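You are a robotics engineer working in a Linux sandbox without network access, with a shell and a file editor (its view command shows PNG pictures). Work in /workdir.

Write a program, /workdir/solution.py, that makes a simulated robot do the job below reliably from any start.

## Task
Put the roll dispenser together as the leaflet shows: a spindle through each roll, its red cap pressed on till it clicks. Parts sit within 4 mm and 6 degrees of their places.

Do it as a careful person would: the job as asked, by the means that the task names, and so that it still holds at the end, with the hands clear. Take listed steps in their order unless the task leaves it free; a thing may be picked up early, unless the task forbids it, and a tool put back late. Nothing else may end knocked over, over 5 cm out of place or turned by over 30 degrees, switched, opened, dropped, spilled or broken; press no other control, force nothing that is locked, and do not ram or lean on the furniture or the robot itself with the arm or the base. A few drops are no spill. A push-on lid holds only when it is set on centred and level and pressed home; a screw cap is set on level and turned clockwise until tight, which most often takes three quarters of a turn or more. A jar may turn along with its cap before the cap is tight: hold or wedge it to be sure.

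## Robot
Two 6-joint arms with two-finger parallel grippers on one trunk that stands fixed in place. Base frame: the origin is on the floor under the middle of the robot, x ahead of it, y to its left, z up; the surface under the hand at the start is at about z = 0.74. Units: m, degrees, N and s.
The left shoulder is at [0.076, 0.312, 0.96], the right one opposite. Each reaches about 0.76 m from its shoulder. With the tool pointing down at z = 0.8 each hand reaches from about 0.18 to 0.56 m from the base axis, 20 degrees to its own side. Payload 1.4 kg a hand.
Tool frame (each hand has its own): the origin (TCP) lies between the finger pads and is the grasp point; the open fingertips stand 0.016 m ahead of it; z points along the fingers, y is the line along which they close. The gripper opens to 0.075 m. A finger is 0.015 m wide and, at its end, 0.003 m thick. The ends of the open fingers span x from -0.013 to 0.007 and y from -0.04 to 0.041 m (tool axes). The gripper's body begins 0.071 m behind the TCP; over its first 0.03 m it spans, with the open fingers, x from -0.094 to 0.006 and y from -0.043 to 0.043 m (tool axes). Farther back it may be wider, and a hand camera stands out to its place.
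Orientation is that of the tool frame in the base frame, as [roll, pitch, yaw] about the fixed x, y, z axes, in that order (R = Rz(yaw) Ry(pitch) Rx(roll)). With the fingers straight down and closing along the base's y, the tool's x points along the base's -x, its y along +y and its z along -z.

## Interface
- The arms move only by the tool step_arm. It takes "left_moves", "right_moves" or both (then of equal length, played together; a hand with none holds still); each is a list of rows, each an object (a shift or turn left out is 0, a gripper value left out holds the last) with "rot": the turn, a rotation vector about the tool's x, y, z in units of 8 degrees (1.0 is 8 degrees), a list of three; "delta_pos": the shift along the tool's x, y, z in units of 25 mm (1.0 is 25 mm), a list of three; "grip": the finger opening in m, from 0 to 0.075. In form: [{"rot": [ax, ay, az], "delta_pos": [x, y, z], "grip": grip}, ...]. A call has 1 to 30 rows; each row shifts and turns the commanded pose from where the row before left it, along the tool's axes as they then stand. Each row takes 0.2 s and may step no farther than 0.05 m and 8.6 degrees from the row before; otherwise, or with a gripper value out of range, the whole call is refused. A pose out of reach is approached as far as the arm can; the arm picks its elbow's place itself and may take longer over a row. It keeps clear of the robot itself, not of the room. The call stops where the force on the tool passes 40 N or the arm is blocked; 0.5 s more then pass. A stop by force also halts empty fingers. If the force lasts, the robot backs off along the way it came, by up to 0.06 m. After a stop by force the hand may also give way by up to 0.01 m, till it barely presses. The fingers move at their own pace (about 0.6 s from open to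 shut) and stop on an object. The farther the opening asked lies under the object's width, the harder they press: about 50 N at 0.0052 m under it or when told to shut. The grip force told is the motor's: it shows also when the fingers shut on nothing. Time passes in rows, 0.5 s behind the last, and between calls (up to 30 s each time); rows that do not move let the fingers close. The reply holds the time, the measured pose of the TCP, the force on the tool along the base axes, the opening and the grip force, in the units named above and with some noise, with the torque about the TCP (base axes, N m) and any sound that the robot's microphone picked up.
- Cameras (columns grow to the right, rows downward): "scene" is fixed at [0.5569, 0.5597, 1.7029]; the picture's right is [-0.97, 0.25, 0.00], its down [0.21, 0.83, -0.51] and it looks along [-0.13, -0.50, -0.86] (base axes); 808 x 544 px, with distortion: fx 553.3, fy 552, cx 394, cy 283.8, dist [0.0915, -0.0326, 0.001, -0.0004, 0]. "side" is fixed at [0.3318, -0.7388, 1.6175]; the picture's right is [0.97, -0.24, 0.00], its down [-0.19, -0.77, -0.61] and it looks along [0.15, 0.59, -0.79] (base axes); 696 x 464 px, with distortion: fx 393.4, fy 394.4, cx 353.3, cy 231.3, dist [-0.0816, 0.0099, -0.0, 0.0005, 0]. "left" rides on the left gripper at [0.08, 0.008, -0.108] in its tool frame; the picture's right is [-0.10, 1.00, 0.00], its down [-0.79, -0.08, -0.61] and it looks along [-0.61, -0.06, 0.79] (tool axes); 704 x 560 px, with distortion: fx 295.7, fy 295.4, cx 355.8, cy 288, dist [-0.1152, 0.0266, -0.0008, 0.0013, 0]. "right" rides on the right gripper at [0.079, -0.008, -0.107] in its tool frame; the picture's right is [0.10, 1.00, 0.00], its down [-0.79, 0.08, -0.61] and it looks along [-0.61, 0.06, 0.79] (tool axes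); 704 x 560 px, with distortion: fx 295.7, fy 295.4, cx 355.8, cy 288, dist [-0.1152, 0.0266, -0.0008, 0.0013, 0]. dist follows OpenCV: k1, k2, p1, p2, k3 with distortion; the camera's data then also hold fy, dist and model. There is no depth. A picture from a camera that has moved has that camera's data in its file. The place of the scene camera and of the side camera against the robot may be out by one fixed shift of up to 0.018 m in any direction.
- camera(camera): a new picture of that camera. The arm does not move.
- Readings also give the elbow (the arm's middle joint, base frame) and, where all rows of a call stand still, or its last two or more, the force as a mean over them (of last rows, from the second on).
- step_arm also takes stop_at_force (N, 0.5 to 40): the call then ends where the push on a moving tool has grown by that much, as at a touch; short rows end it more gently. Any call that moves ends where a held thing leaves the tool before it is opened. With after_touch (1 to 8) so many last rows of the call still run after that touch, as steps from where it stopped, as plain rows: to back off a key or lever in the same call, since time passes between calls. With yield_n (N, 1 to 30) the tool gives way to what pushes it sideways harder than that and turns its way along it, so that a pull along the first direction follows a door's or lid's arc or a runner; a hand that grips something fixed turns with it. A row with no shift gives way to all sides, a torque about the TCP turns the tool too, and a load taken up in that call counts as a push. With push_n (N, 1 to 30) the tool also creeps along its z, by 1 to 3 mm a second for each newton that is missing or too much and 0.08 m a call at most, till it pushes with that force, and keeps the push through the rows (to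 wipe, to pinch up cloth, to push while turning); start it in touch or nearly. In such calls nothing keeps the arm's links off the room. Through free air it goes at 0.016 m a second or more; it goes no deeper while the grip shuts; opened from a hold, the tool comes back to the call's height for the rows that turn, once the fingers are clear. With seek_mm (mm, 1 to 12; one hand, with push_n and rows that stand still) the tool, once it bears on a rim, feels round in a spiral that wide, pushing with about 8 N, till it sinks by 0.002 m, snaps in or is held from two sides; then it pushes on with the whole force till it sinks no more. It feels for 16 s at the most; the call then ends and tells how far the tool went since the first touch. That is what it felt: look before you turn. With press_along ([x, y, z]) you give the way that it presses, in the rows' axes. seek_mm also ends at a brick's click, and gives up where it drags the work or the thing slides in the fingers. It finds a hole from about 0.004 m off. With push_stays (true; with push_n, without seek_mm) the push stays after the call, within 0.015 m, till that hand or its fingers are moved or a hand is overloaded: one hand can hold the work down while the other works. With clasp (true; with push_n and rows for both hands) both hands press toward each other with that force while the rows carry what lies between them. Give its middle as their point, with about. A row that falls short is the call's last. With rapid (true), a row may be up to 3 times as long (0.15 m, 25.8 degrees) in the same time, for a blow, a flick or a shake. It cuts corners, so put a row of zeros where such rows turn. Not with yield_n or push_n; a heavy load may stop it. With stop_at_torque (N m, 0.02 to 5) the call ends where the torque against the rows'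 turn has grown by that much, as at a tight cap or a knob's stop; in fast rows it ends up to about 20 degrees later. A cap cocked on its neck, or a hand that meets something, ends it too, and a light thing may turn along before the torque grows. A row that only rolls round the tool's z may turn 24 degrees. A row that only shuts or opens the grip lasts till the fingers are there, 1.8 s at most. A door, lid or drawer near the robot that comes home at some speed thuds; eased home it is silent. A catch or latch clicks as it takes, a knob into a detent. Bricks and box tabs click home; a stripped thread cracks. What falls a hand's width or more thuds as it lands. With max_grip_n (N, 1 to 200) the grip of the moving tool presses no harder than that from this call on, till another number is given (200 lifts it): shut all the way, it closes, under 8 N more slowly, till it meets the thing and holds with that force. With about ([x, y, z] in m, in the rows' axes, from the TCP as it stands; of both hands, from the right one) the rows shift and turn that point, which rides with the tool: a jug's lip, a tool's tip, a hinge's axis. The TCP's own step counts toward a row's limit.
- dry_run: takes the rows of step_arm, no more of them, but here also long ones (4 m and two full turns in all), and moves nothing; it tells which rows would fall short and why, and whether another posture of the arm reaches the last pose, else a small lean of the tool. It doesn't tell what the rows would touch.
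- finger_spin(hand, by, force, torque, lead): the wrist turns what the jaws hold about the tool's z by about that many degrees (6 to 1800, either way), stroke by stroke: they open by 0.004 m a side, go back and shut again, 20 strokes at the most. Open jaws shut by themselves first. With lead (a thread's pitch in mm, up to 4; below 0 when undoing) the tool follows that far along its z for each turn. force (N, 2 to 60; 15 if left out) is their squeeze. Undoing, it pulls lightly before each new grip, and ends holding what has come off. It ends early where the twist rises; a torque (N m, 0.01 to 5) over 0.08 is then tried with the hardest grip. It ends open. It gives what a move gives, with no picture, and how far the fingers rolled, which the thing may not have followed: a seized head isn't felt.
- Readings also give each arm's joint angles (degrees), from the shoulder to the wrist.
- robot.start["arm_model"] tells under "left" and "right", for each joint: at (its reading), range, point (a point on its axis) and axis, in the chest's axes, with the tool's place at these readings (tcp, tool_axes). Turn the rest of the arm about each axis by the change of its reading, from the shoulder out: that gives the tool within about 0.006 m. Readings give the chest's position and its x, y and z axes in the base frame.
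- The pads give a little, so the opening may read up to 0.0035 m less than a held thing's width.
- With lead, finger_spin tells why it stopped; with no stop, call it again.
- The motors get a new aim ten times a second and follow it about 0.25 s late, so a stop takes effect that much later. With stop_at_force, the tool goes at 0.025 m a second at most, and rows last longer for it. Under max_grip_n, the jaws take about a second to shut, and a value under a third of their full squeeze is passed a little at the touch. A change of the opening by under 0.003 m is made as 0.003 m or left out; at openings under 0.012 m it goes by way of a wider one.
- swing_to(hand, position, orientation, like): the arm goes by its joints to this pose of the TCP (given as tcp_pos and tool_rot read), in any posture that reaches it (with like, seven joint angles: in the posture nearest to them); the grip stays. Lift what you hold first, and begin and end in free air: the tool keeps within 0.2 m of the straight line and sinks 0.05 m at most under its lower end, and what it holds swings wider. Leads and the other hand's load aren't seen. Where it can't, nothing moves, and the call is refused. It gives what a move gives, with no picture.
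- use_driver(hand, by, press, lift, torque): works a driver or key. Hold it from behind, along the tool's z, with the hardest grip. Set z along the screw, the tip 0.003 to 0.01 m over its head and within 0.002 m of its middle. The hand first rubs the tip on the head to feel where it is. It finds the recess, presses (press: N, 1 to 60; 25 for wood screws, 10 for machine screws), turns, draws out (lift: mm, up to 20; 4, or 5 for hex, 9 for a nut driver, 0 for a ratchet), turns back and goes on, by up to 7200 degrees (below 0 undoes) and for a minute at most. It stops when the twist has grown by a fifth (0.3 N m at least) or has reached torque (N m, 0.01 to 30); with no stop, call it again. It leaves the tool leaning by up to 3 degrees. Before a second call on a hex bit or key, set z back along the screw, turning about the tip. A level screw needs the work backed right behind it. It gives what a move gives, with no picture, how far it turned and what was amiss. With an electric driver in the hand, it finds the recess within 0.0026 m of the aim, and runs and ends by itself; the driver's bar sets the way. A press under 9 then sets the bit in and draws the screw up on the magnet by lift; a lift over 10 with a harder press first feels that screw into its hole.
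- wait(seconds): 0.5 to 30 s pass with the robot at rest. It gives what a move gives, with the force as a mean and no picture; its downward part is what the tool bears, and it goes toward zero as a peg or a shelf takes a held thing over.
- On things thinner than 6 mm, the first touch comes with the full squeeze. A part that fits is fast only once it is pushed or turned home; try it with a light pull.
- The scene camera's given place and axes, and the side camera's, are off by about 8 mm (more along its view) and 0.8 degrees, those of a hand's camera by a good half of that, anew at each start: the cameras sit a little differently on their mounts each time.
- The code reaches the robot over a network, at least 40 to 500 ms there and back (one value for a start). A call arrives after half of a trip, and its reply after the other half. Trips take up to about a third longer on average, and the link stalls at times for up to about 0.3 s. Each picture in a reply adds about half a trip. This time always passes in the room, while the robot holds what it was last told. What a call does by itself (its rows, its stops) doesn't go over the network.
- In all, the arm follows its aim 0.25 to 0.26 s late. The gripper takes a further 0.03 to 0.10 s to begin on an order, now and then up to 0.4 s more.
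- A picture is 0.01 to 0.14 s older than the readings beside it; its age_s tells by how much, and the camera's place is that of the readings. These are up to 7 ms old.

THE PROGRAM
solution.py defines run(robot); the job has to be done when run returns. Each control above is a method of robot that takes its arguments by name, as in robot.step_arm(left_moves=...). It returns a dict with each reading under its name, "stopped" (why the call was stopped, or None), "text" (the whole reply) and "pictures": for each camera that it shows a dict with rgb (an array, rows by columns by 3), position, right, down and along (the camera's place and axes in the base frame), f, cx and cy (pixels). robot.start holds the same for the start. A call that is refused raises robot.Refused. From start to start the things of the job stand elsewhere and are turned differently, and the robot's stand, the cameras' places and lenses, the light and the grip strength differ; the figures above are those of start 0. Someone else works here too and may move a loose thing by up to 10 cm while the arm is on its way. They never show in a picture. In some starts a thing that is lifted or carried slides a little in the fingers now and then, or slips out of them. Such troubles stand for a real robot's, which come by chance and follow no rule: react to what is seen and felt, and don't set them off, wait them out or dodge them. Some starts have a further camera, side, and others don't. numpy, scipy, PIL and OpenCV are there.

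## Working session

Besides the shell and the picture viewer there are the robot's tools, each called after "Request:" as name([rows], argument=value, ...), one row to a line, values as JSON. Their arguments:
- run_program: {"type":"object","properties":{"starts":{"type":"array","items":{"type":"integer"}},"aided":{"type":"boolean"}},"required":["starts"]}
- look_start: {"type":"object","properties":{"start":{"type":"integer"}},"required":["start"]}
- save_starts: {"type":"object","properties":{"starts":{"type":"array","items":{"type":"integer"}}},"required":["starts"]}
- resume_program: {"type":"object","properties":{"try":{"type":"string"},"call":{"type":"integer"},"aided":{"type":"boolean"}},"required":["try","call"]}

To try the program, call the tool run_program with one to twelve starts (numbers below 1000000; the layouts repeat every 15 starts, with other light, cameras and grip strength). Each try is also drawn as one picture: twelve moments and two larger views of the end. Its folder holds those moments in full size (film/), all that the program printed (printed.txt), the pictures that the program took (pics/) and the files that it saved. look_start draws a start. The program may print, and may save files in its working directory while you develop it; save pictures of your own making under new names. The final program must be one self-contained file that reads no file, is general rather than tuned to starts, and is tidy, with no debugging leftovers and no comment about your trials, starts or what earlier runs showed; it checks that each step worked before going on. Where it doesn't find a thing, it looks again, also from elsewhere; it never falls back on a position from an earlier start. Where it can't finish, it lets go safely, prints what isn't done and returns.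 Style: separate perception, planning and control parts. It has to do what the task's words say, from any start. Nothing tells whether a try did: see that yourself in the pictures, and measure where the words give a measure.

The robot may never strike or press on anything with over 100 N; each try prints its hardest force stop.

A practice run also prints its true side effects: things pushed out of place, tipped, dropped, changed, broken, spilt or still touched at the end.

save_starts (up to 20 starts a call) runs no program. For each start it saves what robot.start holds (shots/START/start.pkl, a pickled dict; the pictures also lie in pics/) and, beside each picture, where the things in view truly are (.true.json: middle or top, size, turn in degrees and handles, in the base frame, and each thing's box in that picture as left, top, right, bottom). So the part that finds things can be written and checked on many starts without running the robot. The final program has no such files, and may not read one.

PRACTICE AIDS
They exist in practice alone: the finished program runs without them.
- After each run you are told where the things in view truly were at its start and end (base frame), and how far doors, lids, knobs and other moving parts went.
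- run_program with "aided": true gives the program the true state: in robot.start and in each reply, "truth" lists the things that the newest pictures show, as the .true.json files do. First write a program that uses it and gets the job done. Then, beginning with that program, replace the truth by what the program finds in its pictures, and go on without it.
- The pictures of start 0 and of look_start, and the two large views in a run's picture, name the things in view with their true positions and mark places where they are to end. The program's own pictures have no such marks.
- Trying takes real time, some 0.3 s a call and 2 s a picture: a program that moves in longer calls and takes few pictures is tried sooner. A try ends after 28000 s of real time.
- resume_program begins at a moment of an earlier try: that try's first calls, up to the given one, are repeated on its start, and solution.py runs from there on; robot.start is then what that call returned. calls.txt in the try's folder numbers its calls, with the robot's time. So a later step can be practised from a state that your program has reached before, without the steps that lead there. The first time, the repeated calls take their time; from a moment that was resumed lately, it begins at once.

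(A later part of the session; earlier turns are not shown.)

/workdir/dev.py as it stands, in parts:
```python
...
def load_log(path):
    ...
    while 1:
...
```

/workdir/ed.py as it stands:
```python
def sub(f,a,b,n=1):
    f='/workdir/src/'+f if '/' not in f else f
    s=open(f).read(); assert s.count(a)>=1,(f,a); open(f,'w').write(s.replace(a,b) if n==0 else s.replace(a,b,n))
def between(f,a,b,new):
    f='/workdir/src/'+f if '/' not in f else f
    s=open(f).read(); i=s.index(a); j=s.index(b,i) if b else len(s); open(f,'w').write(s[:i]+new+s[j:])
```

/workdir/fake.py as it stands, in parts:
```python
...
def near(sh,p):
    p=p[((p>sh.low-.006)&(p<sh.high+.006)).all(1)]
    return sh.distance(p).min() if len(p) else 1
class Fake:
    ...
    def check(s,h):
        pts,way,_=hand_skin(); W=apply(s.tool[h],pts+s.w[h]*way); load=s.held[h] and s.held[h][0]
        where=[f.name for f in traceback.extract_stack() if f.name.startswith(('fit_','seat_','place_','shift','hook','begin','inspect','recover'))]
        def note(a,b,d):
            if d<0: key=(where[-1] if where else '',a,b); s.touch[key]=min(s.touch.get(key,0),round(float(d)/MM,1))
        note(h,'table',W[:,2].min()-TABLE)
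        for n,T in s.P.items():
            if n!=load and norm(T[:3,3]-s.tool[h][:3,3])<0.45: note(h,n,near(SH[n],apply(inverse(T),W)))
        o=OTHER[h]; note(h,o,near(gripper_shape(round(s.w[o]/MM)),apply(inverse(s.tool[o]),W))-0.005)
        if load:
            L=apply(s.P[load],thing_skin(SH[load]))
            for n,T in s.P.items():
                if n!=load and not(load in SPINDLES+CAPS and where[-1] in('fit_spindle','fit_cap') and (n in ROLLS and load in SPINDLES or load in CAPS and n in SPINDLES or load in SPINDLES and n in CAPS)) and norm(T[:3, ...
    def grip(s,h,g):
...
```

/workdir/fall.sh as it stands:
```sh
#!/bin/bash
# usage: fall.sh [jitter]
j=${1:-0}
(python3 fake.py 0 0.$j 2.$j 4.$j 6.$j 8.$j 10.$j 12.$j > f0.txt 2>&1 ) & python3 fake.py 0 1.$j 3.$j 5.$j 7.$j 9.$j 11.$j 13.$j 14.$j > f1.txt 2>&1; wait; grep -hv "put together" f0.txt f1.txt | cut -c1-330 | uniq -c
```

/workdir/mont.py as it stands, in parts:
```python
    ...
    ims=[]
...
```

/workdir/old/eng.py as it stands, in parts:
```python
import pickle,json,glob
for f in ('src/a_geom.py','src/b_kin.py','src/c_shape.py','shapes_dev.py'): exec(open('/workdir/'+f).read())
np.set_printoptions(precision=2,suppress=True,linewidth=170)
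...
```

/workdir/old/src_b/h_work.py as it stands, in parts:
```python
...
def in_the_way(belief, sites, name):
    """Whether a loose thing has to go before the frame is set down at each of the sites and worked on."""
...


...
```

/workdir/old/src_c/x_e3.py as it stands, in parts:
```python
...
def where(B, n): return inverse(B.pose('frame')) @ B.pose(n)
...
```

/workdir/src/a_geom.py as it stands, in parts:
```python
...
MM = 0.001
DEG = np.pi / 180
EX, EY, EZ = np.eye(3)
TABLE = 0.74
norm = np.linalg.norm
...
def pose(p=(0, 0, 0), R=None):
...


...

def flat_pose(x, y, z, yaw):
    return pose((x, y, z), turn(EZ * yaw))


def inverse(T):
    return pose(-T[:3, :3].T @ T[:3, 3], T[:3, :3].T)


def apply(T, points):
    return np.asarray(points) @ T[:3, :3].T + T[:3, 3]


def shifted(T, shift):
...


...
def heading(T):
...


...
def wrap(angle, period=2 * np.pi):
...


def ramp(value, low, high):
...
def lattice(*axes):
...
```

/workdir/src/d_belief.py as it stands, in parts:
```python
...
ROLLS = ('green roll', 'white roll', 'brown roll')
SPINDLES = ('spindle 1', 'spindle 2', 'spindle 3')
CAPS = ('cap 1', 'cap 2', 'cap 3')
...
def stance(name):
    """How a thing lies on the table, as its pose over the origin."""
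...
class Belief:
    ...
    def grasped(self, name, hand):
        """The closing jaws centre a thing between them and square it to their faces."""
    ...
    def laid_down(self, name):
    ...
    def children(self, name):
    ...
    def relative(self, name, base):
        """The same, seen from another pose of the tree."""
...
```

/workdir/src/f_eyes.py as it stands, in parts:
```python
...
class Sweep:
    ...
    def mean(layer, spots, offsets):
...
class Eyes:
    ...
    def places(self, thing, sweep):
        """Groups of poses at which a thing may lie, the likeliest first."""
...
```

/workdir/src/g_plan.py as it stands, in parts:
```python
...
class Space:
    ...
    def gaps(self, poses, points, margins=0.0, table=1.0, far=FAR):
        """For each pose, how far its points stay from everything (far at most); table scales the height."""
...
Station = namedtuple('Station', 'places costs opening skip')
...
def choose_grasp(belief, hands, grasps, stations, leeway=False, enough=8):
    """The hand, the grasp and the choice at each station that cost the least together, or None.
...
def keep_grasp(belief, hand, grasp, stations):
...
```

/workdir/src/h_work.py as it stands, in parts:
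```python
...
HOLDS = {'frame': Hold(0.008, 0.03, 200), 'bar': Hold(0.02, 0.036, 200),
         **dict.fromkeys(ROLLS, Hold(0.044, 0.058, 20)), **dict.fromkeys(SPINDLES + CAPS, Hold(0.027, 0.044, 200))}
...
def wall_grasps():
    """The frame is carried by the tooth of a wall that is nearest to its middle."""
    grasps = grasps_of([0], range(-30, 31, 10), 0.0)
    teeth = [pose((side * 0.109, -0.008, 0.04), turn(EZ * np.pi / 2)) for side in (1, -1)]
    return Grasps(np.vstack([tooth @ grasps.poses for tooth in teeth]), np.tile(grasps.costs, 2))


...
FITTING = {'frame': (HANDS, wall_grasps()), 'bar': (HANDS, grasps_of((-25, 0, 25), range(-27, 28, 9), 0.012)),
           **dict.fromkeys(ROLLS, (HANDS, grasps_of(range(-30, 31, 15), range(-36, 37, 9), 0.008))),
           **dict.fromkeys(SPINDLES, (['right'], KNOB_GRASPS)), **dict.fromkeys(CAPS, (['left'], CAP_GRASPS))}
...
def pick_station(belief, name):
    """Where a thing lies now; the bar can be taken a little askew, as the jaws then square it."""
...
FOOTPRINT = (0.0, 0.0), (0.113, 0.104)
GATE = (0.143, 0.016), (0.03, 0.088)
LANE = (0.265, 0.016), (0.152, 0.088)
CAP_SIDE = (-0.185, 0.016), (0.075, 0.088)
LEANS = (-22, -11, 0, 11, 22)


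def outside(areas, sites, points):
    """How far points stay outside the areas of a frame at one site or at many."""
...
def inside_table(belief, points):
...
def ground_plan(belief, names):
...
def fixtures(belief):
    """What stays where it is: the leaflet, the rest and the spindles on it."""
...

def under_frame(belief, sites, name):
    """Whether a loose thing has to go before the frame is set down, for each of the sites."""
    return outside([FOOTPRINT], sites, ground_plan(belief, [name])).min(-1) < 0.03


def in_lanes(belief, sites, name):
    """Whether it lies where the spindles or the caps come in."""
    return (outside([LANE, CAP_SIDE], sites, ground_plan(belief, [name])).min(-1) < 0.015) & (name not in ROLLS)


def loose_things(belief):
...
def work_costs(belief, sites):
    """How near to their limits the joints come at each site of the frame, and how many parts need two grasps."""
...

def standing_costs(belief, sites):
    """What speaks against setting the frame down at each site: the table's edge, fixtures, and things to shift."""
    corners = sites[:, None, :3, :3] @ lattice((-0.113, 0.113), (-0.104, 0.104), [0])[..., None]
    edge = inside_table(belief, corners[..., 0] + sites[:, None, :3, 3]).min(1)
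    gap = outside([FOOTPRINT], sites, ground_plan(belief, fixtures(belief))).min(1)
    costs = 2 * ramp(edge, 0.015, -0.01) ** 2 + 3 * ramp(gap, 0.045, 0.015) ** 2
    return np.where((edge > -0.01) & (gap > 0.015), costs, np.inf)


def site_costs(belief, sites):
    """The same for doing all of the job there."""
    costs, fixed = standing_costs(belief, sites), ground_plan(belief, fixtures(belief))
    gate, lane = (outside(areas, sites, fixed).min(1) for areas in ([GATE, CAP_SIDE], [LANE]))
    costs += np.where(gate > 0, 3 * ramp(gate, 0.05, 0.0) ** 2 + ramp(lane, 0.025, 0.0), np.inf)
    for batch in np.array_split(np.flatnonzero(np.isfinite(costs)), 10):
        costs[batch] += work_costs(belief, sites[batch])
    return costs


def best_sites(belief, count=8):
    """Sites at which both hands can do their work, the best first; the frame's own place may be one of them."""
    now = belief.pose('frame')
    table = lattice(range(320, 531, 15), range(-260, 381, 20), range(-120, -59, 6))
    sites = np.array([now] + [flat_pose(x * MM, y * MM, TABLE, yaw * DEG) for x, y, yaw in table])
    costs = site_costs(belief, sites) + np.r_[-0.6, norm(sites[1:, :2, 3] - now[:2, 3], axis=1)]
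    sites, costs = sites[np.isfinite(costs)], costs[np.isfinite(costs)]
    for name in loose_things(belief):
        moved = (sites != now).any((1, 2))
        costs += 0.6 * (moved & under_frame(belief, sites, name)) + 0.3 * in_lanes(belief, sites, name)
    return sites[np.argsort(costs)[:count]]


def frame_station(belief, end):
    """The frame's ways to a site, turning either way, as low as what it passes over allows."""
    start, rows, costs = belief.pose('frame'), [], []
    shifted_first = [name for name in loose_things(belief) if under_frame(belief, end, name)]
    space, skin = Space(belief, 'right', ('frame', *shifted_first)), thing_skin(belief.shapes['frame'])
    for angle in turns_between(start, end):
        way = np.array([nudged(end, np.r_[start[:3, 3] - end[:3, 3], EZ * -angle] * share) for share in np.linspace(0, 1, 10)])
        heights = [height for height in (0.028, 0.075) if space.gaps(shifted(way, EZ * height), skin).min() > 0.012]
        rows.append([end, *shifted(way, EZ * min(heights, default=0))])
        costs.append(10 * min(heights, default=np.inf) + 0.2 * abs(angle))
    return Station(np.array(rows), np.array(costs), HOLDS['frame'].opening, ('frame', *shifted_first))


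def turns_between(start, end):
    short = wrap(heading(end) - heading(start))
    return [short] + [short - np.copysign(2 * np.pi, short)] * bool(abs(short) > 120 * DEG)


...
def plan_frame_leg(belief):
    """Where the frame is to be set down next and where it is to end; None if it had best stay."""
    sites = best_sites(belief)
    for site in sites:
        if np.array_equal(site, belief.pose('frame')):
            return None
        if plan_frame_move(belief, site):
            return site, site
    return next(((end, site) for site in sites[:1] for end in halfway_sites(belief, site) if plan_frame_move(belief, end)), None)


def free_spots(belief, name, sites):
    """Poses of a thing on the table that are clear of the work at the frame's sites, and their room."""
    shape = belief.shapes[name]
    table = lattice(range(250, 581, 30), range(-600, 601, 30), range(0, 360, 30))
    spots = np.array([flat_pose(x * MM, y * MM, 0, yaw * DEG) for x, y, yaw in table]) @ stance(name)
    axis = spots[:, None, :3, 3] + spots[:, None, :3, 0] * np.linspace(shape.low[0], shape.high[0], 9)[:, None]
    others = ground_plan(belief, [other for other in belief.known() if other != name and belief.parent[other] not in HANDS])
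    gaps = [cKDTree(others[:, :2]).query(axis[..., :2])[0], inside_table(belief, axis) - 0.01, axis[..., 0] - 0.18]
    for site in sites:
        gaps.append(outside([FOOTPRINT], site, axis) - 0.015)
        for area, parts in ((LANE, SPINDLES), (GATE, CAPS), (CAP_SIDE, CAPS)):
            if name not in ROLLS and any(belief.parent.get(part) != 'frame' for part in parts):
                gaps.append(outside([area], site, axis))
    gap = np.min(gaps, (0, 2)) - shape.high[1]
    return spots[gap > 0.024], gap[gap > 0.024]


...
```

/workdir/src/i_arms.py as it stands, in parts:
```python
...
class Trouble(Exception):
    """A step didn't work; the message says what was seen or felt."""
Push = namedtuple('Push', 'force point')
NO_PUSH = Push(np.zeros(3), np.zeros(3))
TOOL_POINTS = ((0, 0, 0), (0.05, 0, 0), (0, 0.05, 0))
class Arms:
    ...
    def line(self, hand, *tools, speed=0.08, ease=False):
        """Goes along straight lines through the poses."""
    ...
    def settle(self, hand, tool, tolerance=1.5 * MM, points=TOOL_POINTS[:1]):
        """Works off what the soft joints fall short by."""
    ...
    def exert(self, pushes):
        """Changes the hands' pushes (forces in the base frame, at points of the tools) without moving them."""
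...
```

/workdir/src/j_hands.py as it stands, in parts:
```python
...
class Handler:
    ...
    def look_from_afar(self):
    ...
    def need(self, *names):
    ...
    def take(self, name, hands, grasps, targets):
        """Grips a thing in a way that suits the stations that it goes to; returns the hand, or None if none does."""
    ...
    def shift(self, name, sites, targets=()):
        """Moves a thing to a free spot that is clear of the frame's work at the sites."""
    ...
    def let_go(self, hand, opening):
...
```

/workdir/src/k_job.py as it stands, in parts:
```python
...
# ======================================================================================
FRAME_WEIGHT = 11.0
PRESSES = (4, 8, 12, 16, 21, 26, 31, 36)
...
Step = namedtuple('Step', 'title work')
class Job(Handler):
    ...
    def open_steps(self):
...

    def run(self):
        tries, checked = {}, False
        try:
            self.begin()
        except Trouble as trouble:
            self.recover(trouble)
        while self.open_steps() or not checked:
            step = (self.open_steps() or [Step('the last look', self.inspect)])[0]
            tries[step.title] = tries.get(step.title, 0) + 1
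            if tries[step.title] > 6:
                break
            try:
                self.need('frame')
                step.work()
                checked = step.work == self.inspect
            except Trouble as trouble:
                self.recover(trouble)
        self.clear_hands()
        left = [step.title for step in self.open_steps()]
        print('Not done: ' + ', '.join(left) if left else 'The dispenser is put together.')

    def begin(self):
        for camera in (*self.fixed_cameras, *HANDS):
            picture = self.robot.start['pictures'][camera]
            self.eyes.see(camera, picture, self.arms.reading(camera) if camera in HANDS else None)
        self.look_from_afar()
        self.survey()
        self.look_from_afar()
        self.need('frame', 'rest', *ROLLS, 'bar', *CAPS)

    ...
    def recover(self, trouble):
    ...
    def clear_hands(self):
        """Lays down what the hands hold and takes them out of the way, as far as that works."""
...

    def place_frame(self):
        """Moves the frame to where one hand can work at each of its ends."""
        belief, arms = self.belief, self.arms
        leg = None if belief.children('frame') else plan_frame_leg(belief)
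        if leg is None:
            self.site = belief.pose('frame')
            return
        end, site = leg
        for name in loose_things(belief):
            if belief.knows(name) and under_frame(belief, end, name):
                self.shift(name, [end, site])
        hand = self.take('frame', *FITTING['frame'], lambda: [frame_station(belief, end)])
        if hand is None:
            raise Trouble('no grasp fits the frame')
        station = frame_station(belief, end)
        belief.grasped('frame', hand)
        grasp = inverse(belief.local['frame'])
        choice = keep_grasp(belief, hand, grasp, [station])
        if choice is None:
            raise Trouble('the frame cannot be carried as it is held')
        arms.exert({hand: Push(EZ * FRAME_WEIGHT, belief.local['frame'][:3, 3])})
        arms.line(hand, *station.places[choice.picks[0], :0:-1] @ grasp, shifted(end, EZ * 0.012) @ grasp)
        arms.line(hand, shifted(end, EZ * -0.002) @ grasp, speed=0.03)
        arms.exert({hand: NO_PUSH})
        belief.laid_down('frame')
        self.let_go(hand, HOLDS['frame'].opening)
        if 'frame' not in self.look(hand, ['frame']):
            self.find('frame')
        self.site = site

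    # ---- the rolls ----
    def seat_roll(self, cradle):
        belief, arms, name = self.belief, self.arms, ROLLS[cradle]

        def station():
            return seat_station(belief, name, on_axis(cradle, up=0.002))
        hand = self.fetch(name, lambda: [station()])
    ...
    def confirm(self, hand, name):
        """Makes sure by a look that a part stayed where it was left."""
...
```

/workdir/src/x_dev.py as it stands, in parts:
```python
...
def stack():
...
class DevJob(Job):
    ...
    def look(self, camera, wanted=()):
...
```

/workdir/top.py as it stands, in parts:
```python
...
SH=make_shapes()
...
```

View /workdir/runs/009_start13/film.png

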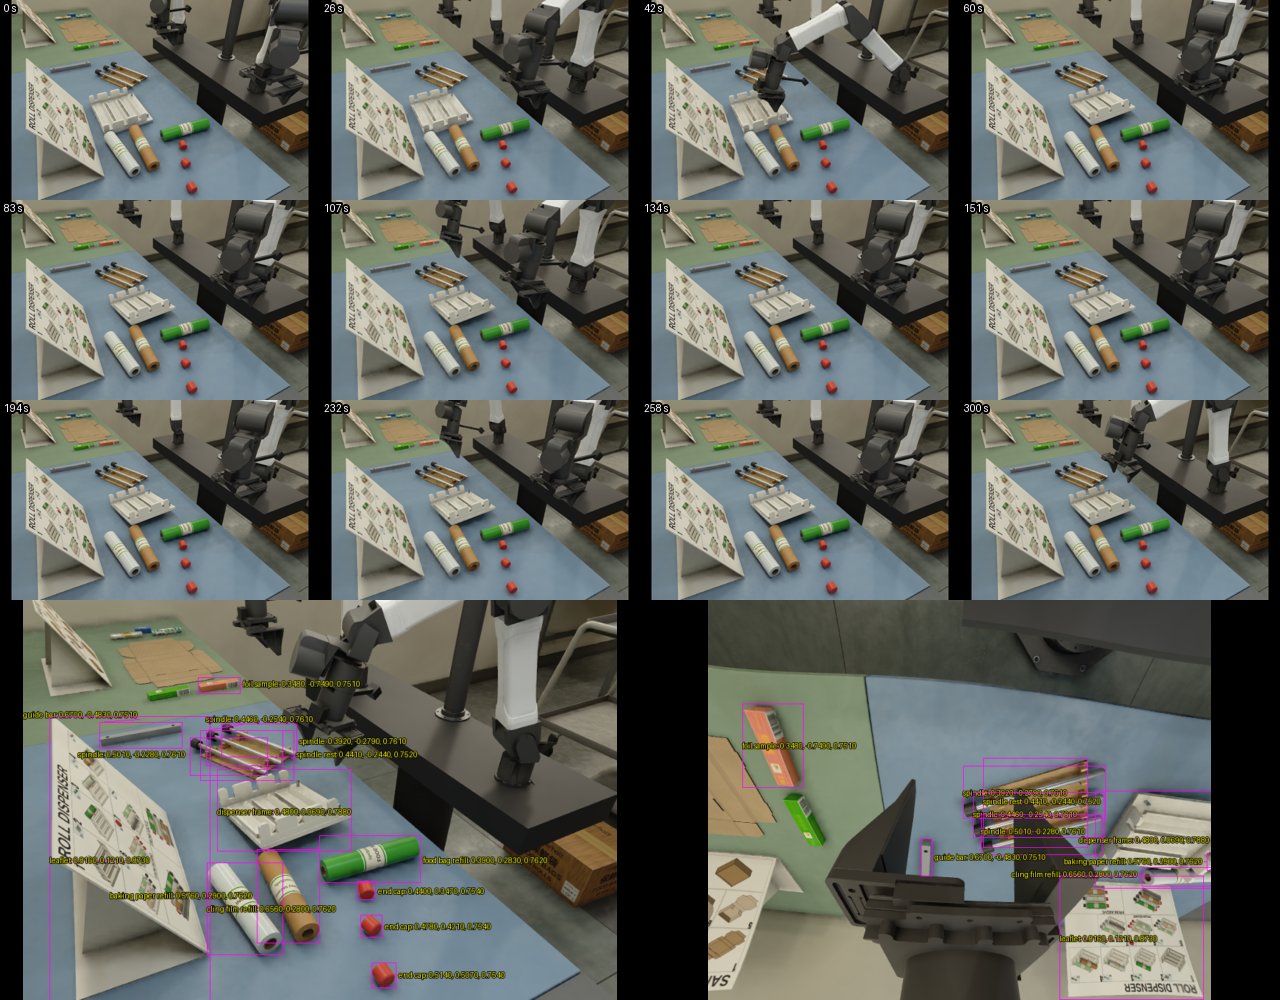

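```bash
cd /workdir && cat > lg.py <<'EOF'
import sys; A=sys.argv[1:]
exec(open('/workdir/dev.py').read())
np.set_printoptions(precision=1)
L=load_log(A[0]); h=A[1]
for k in range(int(A[2]),int(A[3])+1):
    n,kw,r=L[k]
    print(k,n,len(kw.get(h+'_moves',[])),'t%.1f'%r['time'],np.array(r[h+'_tcp_pos'])*1000,np.array(r[h+'_tool_rot']),'F',np.array(r[h+'_wrist_force']),'M',np.array(r[h+'_ft_torque']).round(2).tolist(),'w%.1f'%(r[h+'_width']*1000),r[h+'_finger_force'],r.get('stopped') or '',r.get('heard') or '')
    if len(A)>4: print(r['text'][:int(A[4])])
EOF
python3 lg.py 009 left 20 25; sed -n 20,26p runs/009_start13/calls.txt | cut -c1-200; cat old/src_c/x_e1.py | sed -n 1,31p | cut -c1-220; cat runs/005_start7/printed.txt | cut -c1-200 | head -40
```

```text
20 step_arm 1 t45.9 [566.9 152.4 780.1] [-178.3   21.9 -177.1] F [-5.1  1.3  1.2] M [-0.01, 0.02, 0.03] w30.4 0.0  
21 step_arm 1 t46.9 [567.4 153.  780.7] [-178.6   22.1 -177.6] F [-1.8 -0.1  1.7] M [-0.07, -0.29, -0.04] w7.8 52.1  
22 step_arm 3 t48.1 [589.1 145.4 801.2] [-174.9   26.8 -175.4] F [3.4 2.4 0.8] M [0.12, 0.09, -0.39] w8.2 26.4  
23 step_arm 20 t51.4 [469.9 169.8 854.9] [-175.    22.1 -173.3] F [1.1 0.1 1.4] M [0.03, 0.05, 0.01] w0.0 36.5 stopped in row 11 (left hand): the held thing left the tool; the commanded pose is now the measured one 
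24 wait 0 t53.0 [469.9 169.7 855. ] [-175.    22.1 -173.3] F [ 1.7 -0.7  1. ] M [0.04, 0.02, -0.01] w0.0 35.6  
25 step_arm 1 t53.8 [470.  169.7 855. ] [-175.    22.1 -173.3] F [ 0.2 -0.2  0.5] M [0.01, 0.01, 0.03] w0.0 36.1  
20 45.9 s step_arm
21 46.9 s step_arm
22 48.1 s step_arm
23 51.4 s step_arm
24 53.0 s wait
25 53.8 s step_arm
26 54.8 s step_arm
def run(robot):
    L = Lab(robot); B, A = L.B, L.A
    L.begin()
    for h in HANDS:
        s = SIDE[h]
        for p, R in (((0.36, 0.36*s, 0.95), tool_turn(0, 10*DEG)), ((0.40, 0.12*s, 0.93), tool_turn(-25*s*DEG, 20*DEG, 50*s*DEG))):
            if h == 'left' and p[1] < .2: A.travel('right', pose((0.27, -0.4, 0.97), TOOL_DOWN))
            A.travel(h, pose(p, R)); L.look(h)
        if h == 'left': A.travel(h, pose((0.27, 0.4, 0.97), TOOL_DOWN))
    L.save('survey')
    h = 'right'
    G = pose((.109, -0.003, .040), turn(EZ*np.pi/2)) @ grasp_pose(0, -25*DEG, 0, 0)
    A.travel(h, backed(B.pose('frame') @ G, .07), 0.03); L.look(h)
    A.line(h, backed(B.pose('frame') @ G, .045)); A.settle(h, backed(B.pose('frame') @ G, .045)); L.look(h)
    T = B.pose('frame') @ G
    A.line(h, T, speed=.05); L.say('down', h, T); A.settle(h, T); L.say('settled', h, T)
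    L.save('atframe')
    A.grip(h, 0.0); L.say('shut', h, T)
    B.hang('frame', h, spread(1.5, 2))
    A.line(h, shifted(T, EZ*.03), speed=.04); L.say('lift', h, shifted(T, EZ*.03))
    L.look('scene', ['frame']); L.true('frame')
    A.line(h, shifted(T, EZ*.06), speed=.04); L.say('lift', h, shifted(T, EZ*.06))
    L.look(h, ['frame']); L.true('frame'); L.look('side', ['frame'])
    print('frame in hand', twist_between(inverse(G), B.local['frame'])/TW)
    T = flat_pose(.41, .03, TABLE, -90*DEG) @ G
    A.line(h, shifted(T, EZ*.06)); L.say('over', h, shifted(T, EZ*.06)); L.look(h, ['frame']); L.true('frame')
    A.line(h, T, speed=.04); L.say('put', h, T)
    A.grip(h, .03); L.say('open', h, T)
    F = B.pose('frame'); B.put('frame', None, flat_pose(*F[:2, 3], TABLE, heading(F)), lying(4, 3))
    A.line(h, backed(T, .08)); L.look(h); L.true('frame')
    L.save('moved')
start frame:4,-2,0/0 rest:2,-2,0/0 green:6,0,0/0 white:7,-2,0/0 brown:7,-2,0/0 s1:2,-2,0/0 s2:1,-1,0/0 s3:1,-2,0/0 bar:1,-2,0/0 c1:8,-2,0/-174 c2:7,-2,0/-177 c3:7,-1,0/178
  look left 2 brown:11,-4,0/-1 c1:12,-3,0/-175 c2:11,-2,0/-178 c3:12,-1,0/178 frame:8,-3,0/0 green:10,-1,0/0 rest:5,-4,0/0 s1:5,-4,0/0 s2:4,-3,0/0 s3:4,-3,0/0 
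  look left 5 brown:11,-4,0/-1 c2:12,-3,0/-178 c3:12,-2,0/178 frame:8,-4,0/0 green:10,-2,0/0 rest:6,-4,0/0 s1:5,-5,0/0 s2:4,-3,0/0 s3:5,-4,0/0 
  look right 8 bar:-1,-6,0/0 brown:9,-8,0/-1 frame:5,-7,0/0 rest:1,-7,1/0 s1:1,-8,0/0 s2:0,-6,0/0 s3:0,-7,0/0 
  look right 10 bar:-2,-7,0/0 brown:9,-8,0/-1 frame:5,-7,0/0 rest:1,-8,1/0 s1:1,-8,-1/0 s2:0,-7,0/0 s3:0,-7,0/0 
SAVED survey after call 10 t 29.8
  look right 12 brown:9,-7,0/-1 frame:5,-7,0/0 s3:1,-7,0/0 
  look right 14 brown:9,-7,0/-1 frame:5,-7,0/0 rest:2,-8,1/0 s3:1,-7,0/0 
down right t38.6 F [-3.2, -1.1, 1.1] M [-0.02, 0.02, 0.0] w30.2 0.0 [-1.8 -0.7  0.3 -0.4 -0.1  0.2]  ("right joints allow a turn about the tool's z of", [90.0, -140.0])
settled right t41.4 F [1.6, 1.2, 0.8] M [0.0, 0.02, 0.02] w30.2 0.1 [-1.2 -0.5 -1.9 -0.2  0.2  0.2]  ("right joints allow a turn about the tool's z of", [90.0, -140.0])
SAVED atframe after call 18 t 41.4
shut right t42.5 F [-2.6, -1.2, 0.4] M [0.14, -0.18, -0.03] w7.8 59.3 [-1.  -0.7 -1.   0.1  0.4  0.1]  ("right joints allow a turn about the tool's z of", [90.0, -140.0])
lift right t44.1 F [0.3, 0.2, -11.3] M [-0.77, -0.14, -0.13] w7.8 58.9 [-10.3 -10.5 -12.7  -3.1   2.    0.1]  ("right joints allow a turn about the tool's z of", [90.0, -150.0])
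  look scene 21 frame:5,-7,3/-1 
    true dispenser frame [0.523, 0.015, 0.776] -88.0 4 [0.739, 0.814]
lift right t47.6 F [6.4, 2.5, -11.1] M [-1.09, -0.01, -0.05] w8.1 59.2 [ -6.3 -11.5  -1.5  -3.    1.7   0.6]  ("right joints allow a turn about the tool's z of", [90.0, -150.0])
  look right 23 frame:5,-6,7/0 
    true dispenser frame [0.526, 0.014, 0.814] -88.0 6 [0.774, 0.854]
  look side 24 frame:5,-5,6/0 
frame in hand [-2.  -0.1  3.1  1.5 -2.3 -0.4]
over right t57.1 F [3.0, 2.3, -11.8] M [-1.18, 0.07, 0.07] w8.4 59.1 [-3.4 -1.7 -6.2 -1.1  0.9  1. ]  ("right joints allow a turn about the tool's z of", [80.0, -160.0])
  look right 26 frame:6,-4,2/0 
    true dispenser frame [0.401, 0.031, 0.814] -89.0 4 [0.775, 0.852]
put right t63.1 F [-0.4, -0.8, -7.6] M [-0.85, 0.26, 0.05] w8.1 58.9 [ 5.4  6.2  5.1  0.4 -0.5 -0.4]  ("right joints allow a turn about the tool's z of", [80.0, -160.0])
open right t64.2 F [-0.1, -1.5, -1.2] M [-0.12, 0.04, -0.01] w30.2 1.3 [12.1 16.   9.4  3.5 -2.1 -1.7]  ("right joints allow a turn about the tool's z of", [80.0, -160.0])
  look right 30 brown:10,-3,0/-1 c1:13,-3,0/-172 frame:7,-2,0/0 green:10,-1,0/0 rest:4,-4,1/0 s1:23,-16,-11/-3 s2:3,-3,0/0 
    true dispenser frame [0.414, 0.04, 0.769] -89.0 0 [0.74, 0.798]
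SAVED moved after call 30 t 66.0
```

```bash
cd /workdir && python3 - <<'EOF'
exec(open('ed.py').read())
between('a_geom.py',"def flat_pose(","def inverse(",'''def flat_pose(x, y, z, yaw):
    """One pose, or a stack of poses, turned about z alone."""
    x, y, z, yaw = np.broadcast_arrays(x, y, z, yaw)
    T = np.tile(np.eye(4), (*x.shape, 1, 1))
    T[..., :3, 3] = np.stack([x, y, z], -1)
    T[..., 0, :2], T[..., 1, :2] = np.stack([np.cos(yaw), -np.sin(yaw)], -1), np.stack([np.sin(yaw), np.cos(yaw)], -1)
    return T


''')
sub('h_work.py',"The frame is carried by the tooth","The frame is drawn by the tooth")
between('h_work.py',"def under_frame(","def in_lanes",'''def frame_gaps(belief, sites, names):
    """How far the things stay from a frame at each of the sites."""
    return outside([FOOTPRINT], sites, ground_plan(belief, names)).min(-1)


def edge_gaps(belief, sites):
    """How far its corners stay inside the table's edge and in front of the robot's platform."""
    corners = np.swapaxes(sites[..., :3, :3] @ lattice((-0.113, 0.113), (-0.104, 0.104), [0]).T + sites[..., :3, 3:], -1, -2)
    return np.minimum(inside_table(belief, corners) + 0.025, corners[..., 0] - 0.165).min(-1)


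''')
sub('h_work.py','"""Whether it lies where','"""Whether a thing lies where')
between('h_work.py',"def standing_costs(","def free_spots(",'''def site_costs(belief, sites):
    """What speaks against doing the job at each site: the table's edge, fixtures, and the arms' reach."""
    fixed = ground_plan(belief, fixtures(belief))
    gap, gate, lane = (outside(areas, sites, fixed).min(1) for areas in ([FOOTPRINT], [GATE, CAP_SIDE], [LANE]))
    gap = np.minimum(gap, edge_gaps(belief, sites))
    costs = 3 * ramp(gap, 0.045, 0.015) ** 2 + 3 * ramp(gate, 0.05, 0.0) ** 2 + ramp(lane, 0.025, 0.0)
    costs[(gap < 0.015) | (gate < 0)] = np.inf
    for batch in np.array_split(np.flatnonzero(np.isfinite(costs)), 10):
        costs[batch] += work_costs(belief, sites[batch])
    return costs + 0.3 * sum(in_lanes(belief, sites, name) for name in loose_things(belief))


def plan_slide(belief, site):
    """The best way to slide the frame to a site, round a corner if need be, and what has to be shifted first."""
    start = belief.pose('frame')
    short = wrap(heading(site) - heading(start))
    angles = [short] + [short - np.copysign(2 * np.pi, short)] * bool(abs(short) > 120 * DEG)
    table = lattice(*[np.arange(-3, 4) * 0.035] * 2, (0.05, 0.5, 0.95), angles)
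    corners = np.c_[(start[:2, 3] + site[:2, 3]) / 2 + table[:, :2], table[:, 2] * table[:, 3]]
    ends = np.c_[np.tile(site[:2, 3], (len(table), 1)), table[:, 3]]
    states = np.concatenate([np.linspace(np.r_[start[:2, 3], 0], corners, 11), np.linspace(corners, ends, 11)[1:]])
    ways = flat_pose(states[..., 0], states[..., 1], TABLE, heading(start) + states[..., 2])

    def judged(gaps, least):
        return (gaps < min(gaps[0, 0] - 3 * MM, least)).any(0), 2 * (ramp(gaps, 0.035, 0.01) ** 2).mean(0)
    blocked, costs = judged(np.minimum(frame_gaps(belief, ways, fixtures(belief)), edge_gaps(belief, ways)), 0.014)
    costs += np.where(blocked, np.inf, 1.5 * norm(np.diff(states, axis=0) * (1, 1, 0.1), axis=2).sum(0))
    hits = {}
    for name in loose_things(belief):
        hits[name], tight = judged(frame_gaps(belief, ways, [name]), 0.02)
        costs += np.where(hits[name], 0.7, tight)
    best = np.argmin(costs)
    return Slide(costs[best], ways[:, best], [name for name in hits if hits[name][best]])


def slide_station(slide):
    """All of a slide or, where no one grasp can follow it that far, its first part."""
    rows = [slide.way[np.linspace(last, 0, 21).round().astype(int)] for last in (20, 15, 11, 7)]
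    costs = np.array([0, 3, 3.5, 4]) + (0 if np.isfinite(slide.cost) else np.inf)
    return Station(np.array(rows), costs, HOLDS['frame'].opening, ('frame', *slide.in_the_way))


def choose_site(belief):
    """Where the frame had best stand, so that one hand can work at each of its ends."""
    now = belief.pose('frame')
    x, y, yaw = lattice(range(320, 531, 15), range(-260, 381, 20), range(-120, -59, 6)).T
    sites = np.vstack([[now], flat_pose(x * MM, y * MM, TABLE, yaw * DEG)])
    costs = site_costs(belief, sites)
    guesses = costs + 1.5 * norm(sites[:, :2, 3] - now[:2, 3], axis=1)
    guesses += 0.7 * sum(frame_gaps(belief, sites, [name]) < 0.02 for name in loose_things(belief))
    tried, best = [], (costs[0] - 0.4, now)
    for k in np.argsort(guesses):
        if guesses[k] >= best[0] or len(tried) > 15:
            break
        if all(norm(sites[k, :2, 3] - place) > 0.025 for place in tried):
            tried.append(sites[k, :2, 3])
            slide = plan_slide(belief, sites[k])
            stations = [pick_station(belief, 'frame')._replace(skip=slide.in_the_way), slide_station(slide)]
            if costs[k] + slide.cost < best[0] and choose_grasp(belief, *FITTING['frame'], stations):
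                best = costs[k] + slide.cost, sites[k]
    return best[1]


''')
sub('h_work.py',"LEANS = (-22, -11, 0, 11, 22)\n","LEANS = (-22, -11, 0, 11, 22)\nSlide = namedtuple('Slide', 'cost way in_the_way')\n")
between('h_work.py',"    table = lattice(range(250, 581, 30)","    axis = spots",'''    x, y, yaw = lattice(range(250, 581, 30), range(-600, 601, 30), range(0, 360, 30)).T
    spots = flat_pose(x * MM, y * MM, 0, yaw * DEG) @ stance(name)
''')
between('h_work.py',"    for site in sites:\n        gaps.append","    gap = np.min(gaps",'''    gaps += [outside([FOOTPRINT], site, axis) - 0.015 for site in sites]
    for area, parts in ((LANE, SPINDLES), (GATE, CAPS), (CAP_SIDE, CAPS)):
        if name not in ROLLS and any(belief.parent.get(part) != 'frame' for part in parts):
            gaps.append(outside([area], sites[-1], axis))
''')
between('k_job.py',"    def place_frame(self):","    # ---- the rolls",'''    def place_frame(self):
        """Brings the frame nearer to its site, or shifts a thing that is in its way."""
        belief = self.belief
        if self.site is None:
            self.site = belief.pose('frame') if belief.children('frame') else choose_site(belief)
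            return
        slide = plan_slide(belief, self.site)
        if slide.in_the_way:
            self.shift(slide.in_the_way[0], slide.way)
            return
        hand = self.take('frame', *FITTING['frame'], lambda: [slide_station(plan_slide(belief, self.site))])
        slide = plan_slide(belief, self.site)
        grasp = hand and belief.relative(hand, 'frame')[0]
        choice = hand and not slide.in_the_way and keep_grasp(belief, hand, grasp, [slide_station(slide)])
        if not choice:
            self.site = None
            raise Trouble('the frame cannot be slid to its site')
        self.slide_frame(hand, slide_station(slide).places[choice.picks[0], ::-1])

    def slide_frame(self, hand, way):
        """The hand bears most of the weight, while the far edge stays on the table."""
        belief, arms = self.belief, self.arms
        belief.grasped('frame', hand)
        local = belief.local['frame']
        tools = way @ inverse(local)
        arms.exert({hand: Push(EZ * FRAME_SHARE, local[:3, 3] * (0, 0.55, 0))})
        arms.line(hand, *shifted(tools, EZ * 0.003), speed=0.06)
        arms.settle(hand, shifted(tools[-1], EZ * 0.003), 4 * MM, TOOL_POINTS)
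        arms.exert({hand: NO_PUSH})
        arms.line(hand, flat_pose(0, 0, tools[-1, 2, 3] - belief.pose(hand)[2, 3], 0) @ belief.pose(hand), ease=True)
        belief.laid_down('frame')
        self.let_go(hand, HOLDS['frame'].opening)
        self.confirm(hand, 'frame')

''')
sub('k_job.py',"FRAME_WEIGHT = 11.0","FRAME_SHARE = 7.5")
between('k_job.py',"    def run(self):","    def begin(self):",'''    def run(self):
        failures, checked = dict.fromkeys([None], 0), False
        self.attempt(self.begin)
        for _ in range(60):
            steps = self.open_steps()
            step = steps[0] if steps else Step('the last look', self.inspect)
            if checked and not steps or failures.get(step.title, 0) > 5:
                break
            worked = self.attempt(step.work)
            failures[step.title] = failures.get(step.title, 0) + (not worked)
            checked = worked and not steps
        self.clear_hands()
        left = [step.title for step in self.open_steps()]
        print('Not done: ' + ', '.join(left) if left else 'The dispenser is put together.')

    def attempt(self, work):
        """Returns whether the work went through; if not, the hands are free and clear again."""
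        try:
            if work != self.begin:
                self.need('frame')
            work()
            return True
        except Trouble as trouble:
            self.recover(trouble)
            return False

''')
sub('k_job.py',"failures, checked = dict.fromkeys([None], 0), False","failures, checked = {}, False")
sub('k_job.py',"""        self.clear_hands()
        self.look_from_afar()
""","""        self.clear_hands()
        for camera in self.fixed_cameras:
            self.look(camera)
""")
s=open('fake.py').read()
s=s.replace("if n!=load and not(load in SPIN","if n!=load and not(load in SPIN").replace("near(SH[n],apply(inverse(T),L))+3.5*MM","near(SH[n],apply(inverse(T),L))+(-5.9*MM if load=='frame' else 3.5*MM)")
s=s.replace("p>sh.low-.006)&(p<sh.high+.006)","p>sh.low-.007)&(p<sh.high+.007)")
open('fake.py','w').write(s)
EOF
grep -n "under_frame\|turns_between\|standing_costs\|best_sites" src/*.py; ./fall.sh
```

```text
      1 == 0: t 458 calls 228 pics 53 compute 17 (worst 10.8) real~22 min frame [395.  40.] -84 takes 15 
      1 == 2: t 431 calls 213 pics 50 compute 15 (worst 9.6) real~21 min frame [365.  40.] -84 takes 14 {('fit_bar', 'bar', 'frame'): -0.9}
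      1 == 4: t 492 calls 242 pics 56 compute 17 (worst 8.5) real~24 min frame [ 455. -160.] -96 takes 16 
      1 == 6: t 455 calls 224 pics 53 compute 12 (worst 6.1) real~22 min frame [365. 240.] -72 takes 15 {('fit_bar', 'bar', 'frame'): -0.9}
      1 == 8: t 528 calls 261 pics 61 compute 23 (worst 10.1) real~25 min frame [425. 340.] -108 takes 18 
      1 == 10: t 537 calls 261 pics 62 compute 15 (worst 5.6) real~26 min frame [365. 340.] -96 takes 18 
      1 == 12: t 431 calls 215 pics 50 compute 13 (worst 8.1) real~21 min frame [380.  60.] -72 takes 14 
      1 == 1: t 500 calls 248 pics 59 compute 13 (worst 5.7) real~24 min frame [440. 300.] -108 takes 17 
      1 == 3: t 482 calls 234 pics 55 compute 14 (worst 6.2) real~23 min frame [350. 120.] -84 takes 15 {('hook', 'right', 'bar'): -0.7, ('fit_bar', 'bar', 'frame'): -0.9}
      1 == 5: t 489 calls 239 pics 55 compute 24 (worst 15.9) real~23 min frame [ 350. -180.] -78 takes 16 
      1 == 7: t 459 calls 227 pics 53 compute 12 (worst 5.9) real~22 min frame [410. 100.] -66 takes 15 
      1 == 9: t 447 calls 223 pics 53 compute 14 (worst 7.3) real~22 min frame [380. 100.] -102 takes 15 
      1 Trying again: the right hand has no clear way
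      1 == 11: t 555 calls 268 pics 63 compute 23 (worst 10.7) real~26 min frame [ 365. -220.] -114 takes 18 {('shift', 'right', 'table'): -0.2}
      1 == 13: t 423 calls 214 pics 50 compute 11 (worst 6.1) real~21 min frame [425. 100.] -78 takes 14 {('fit_bar', 'bar', 'frame'): -0.1}
      1 == 14: t 558 calls 269 pics 62 compute 17 (worst 8.0) real~26 min frame [ 470. -140.] -96 takes 18 {('fit_bar', 'bar', 'frame'): -0.7}
```

```bash
cd /workdir; ls; wc -l src/*.py; cat build.py; ls runs
```

```text
build.py
crop.py
dev.py
ed.py
f0.txt
f1.txt
fake.py
fall.sh
finger.pkl
fit4b.pkl
fj1.txt
lg.py
mont.py
mount2.pkl
old
pics
runs
shots
solution.py
src
start0
t1.py
t10.py
t11.py
t12.py
t2.py
t3.py
t4.py
t5.py
t6.py
t7.py
t8.py
t9.py
top.py
tops.pkl
v
   135 src/a_geom.py
    81 src/b_kin.py
   264 src/c_shape.py
   201 src/d_belief.py
   196 src/e_view.py
   318 src/f_eyes.py
   249 src/g_plan.py
   306 src/h_work.py
   144 src/i_arms.py
   221 src/j_hands.py
   402 src/k_job.py
     2 src/l_run.py
    90 src/x_dev.py
  2609 total
import sys,glob
files=sorted(glob.glob('/workdir/src/[a-w]_*.py'))+['/workdir/src/'+a for a in sys.argv[1:]]
open('/workdir/solution.py','w').write('\n\n'.join(open(f).read().strip('\n')+'\n' for f in files))
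compile(open('/workdir/solution.py').read(),'solution.py','exec')
002_start4
003_start4
004_start2
005_start7
006_start7
007_start7
008_start13
009_start13
```

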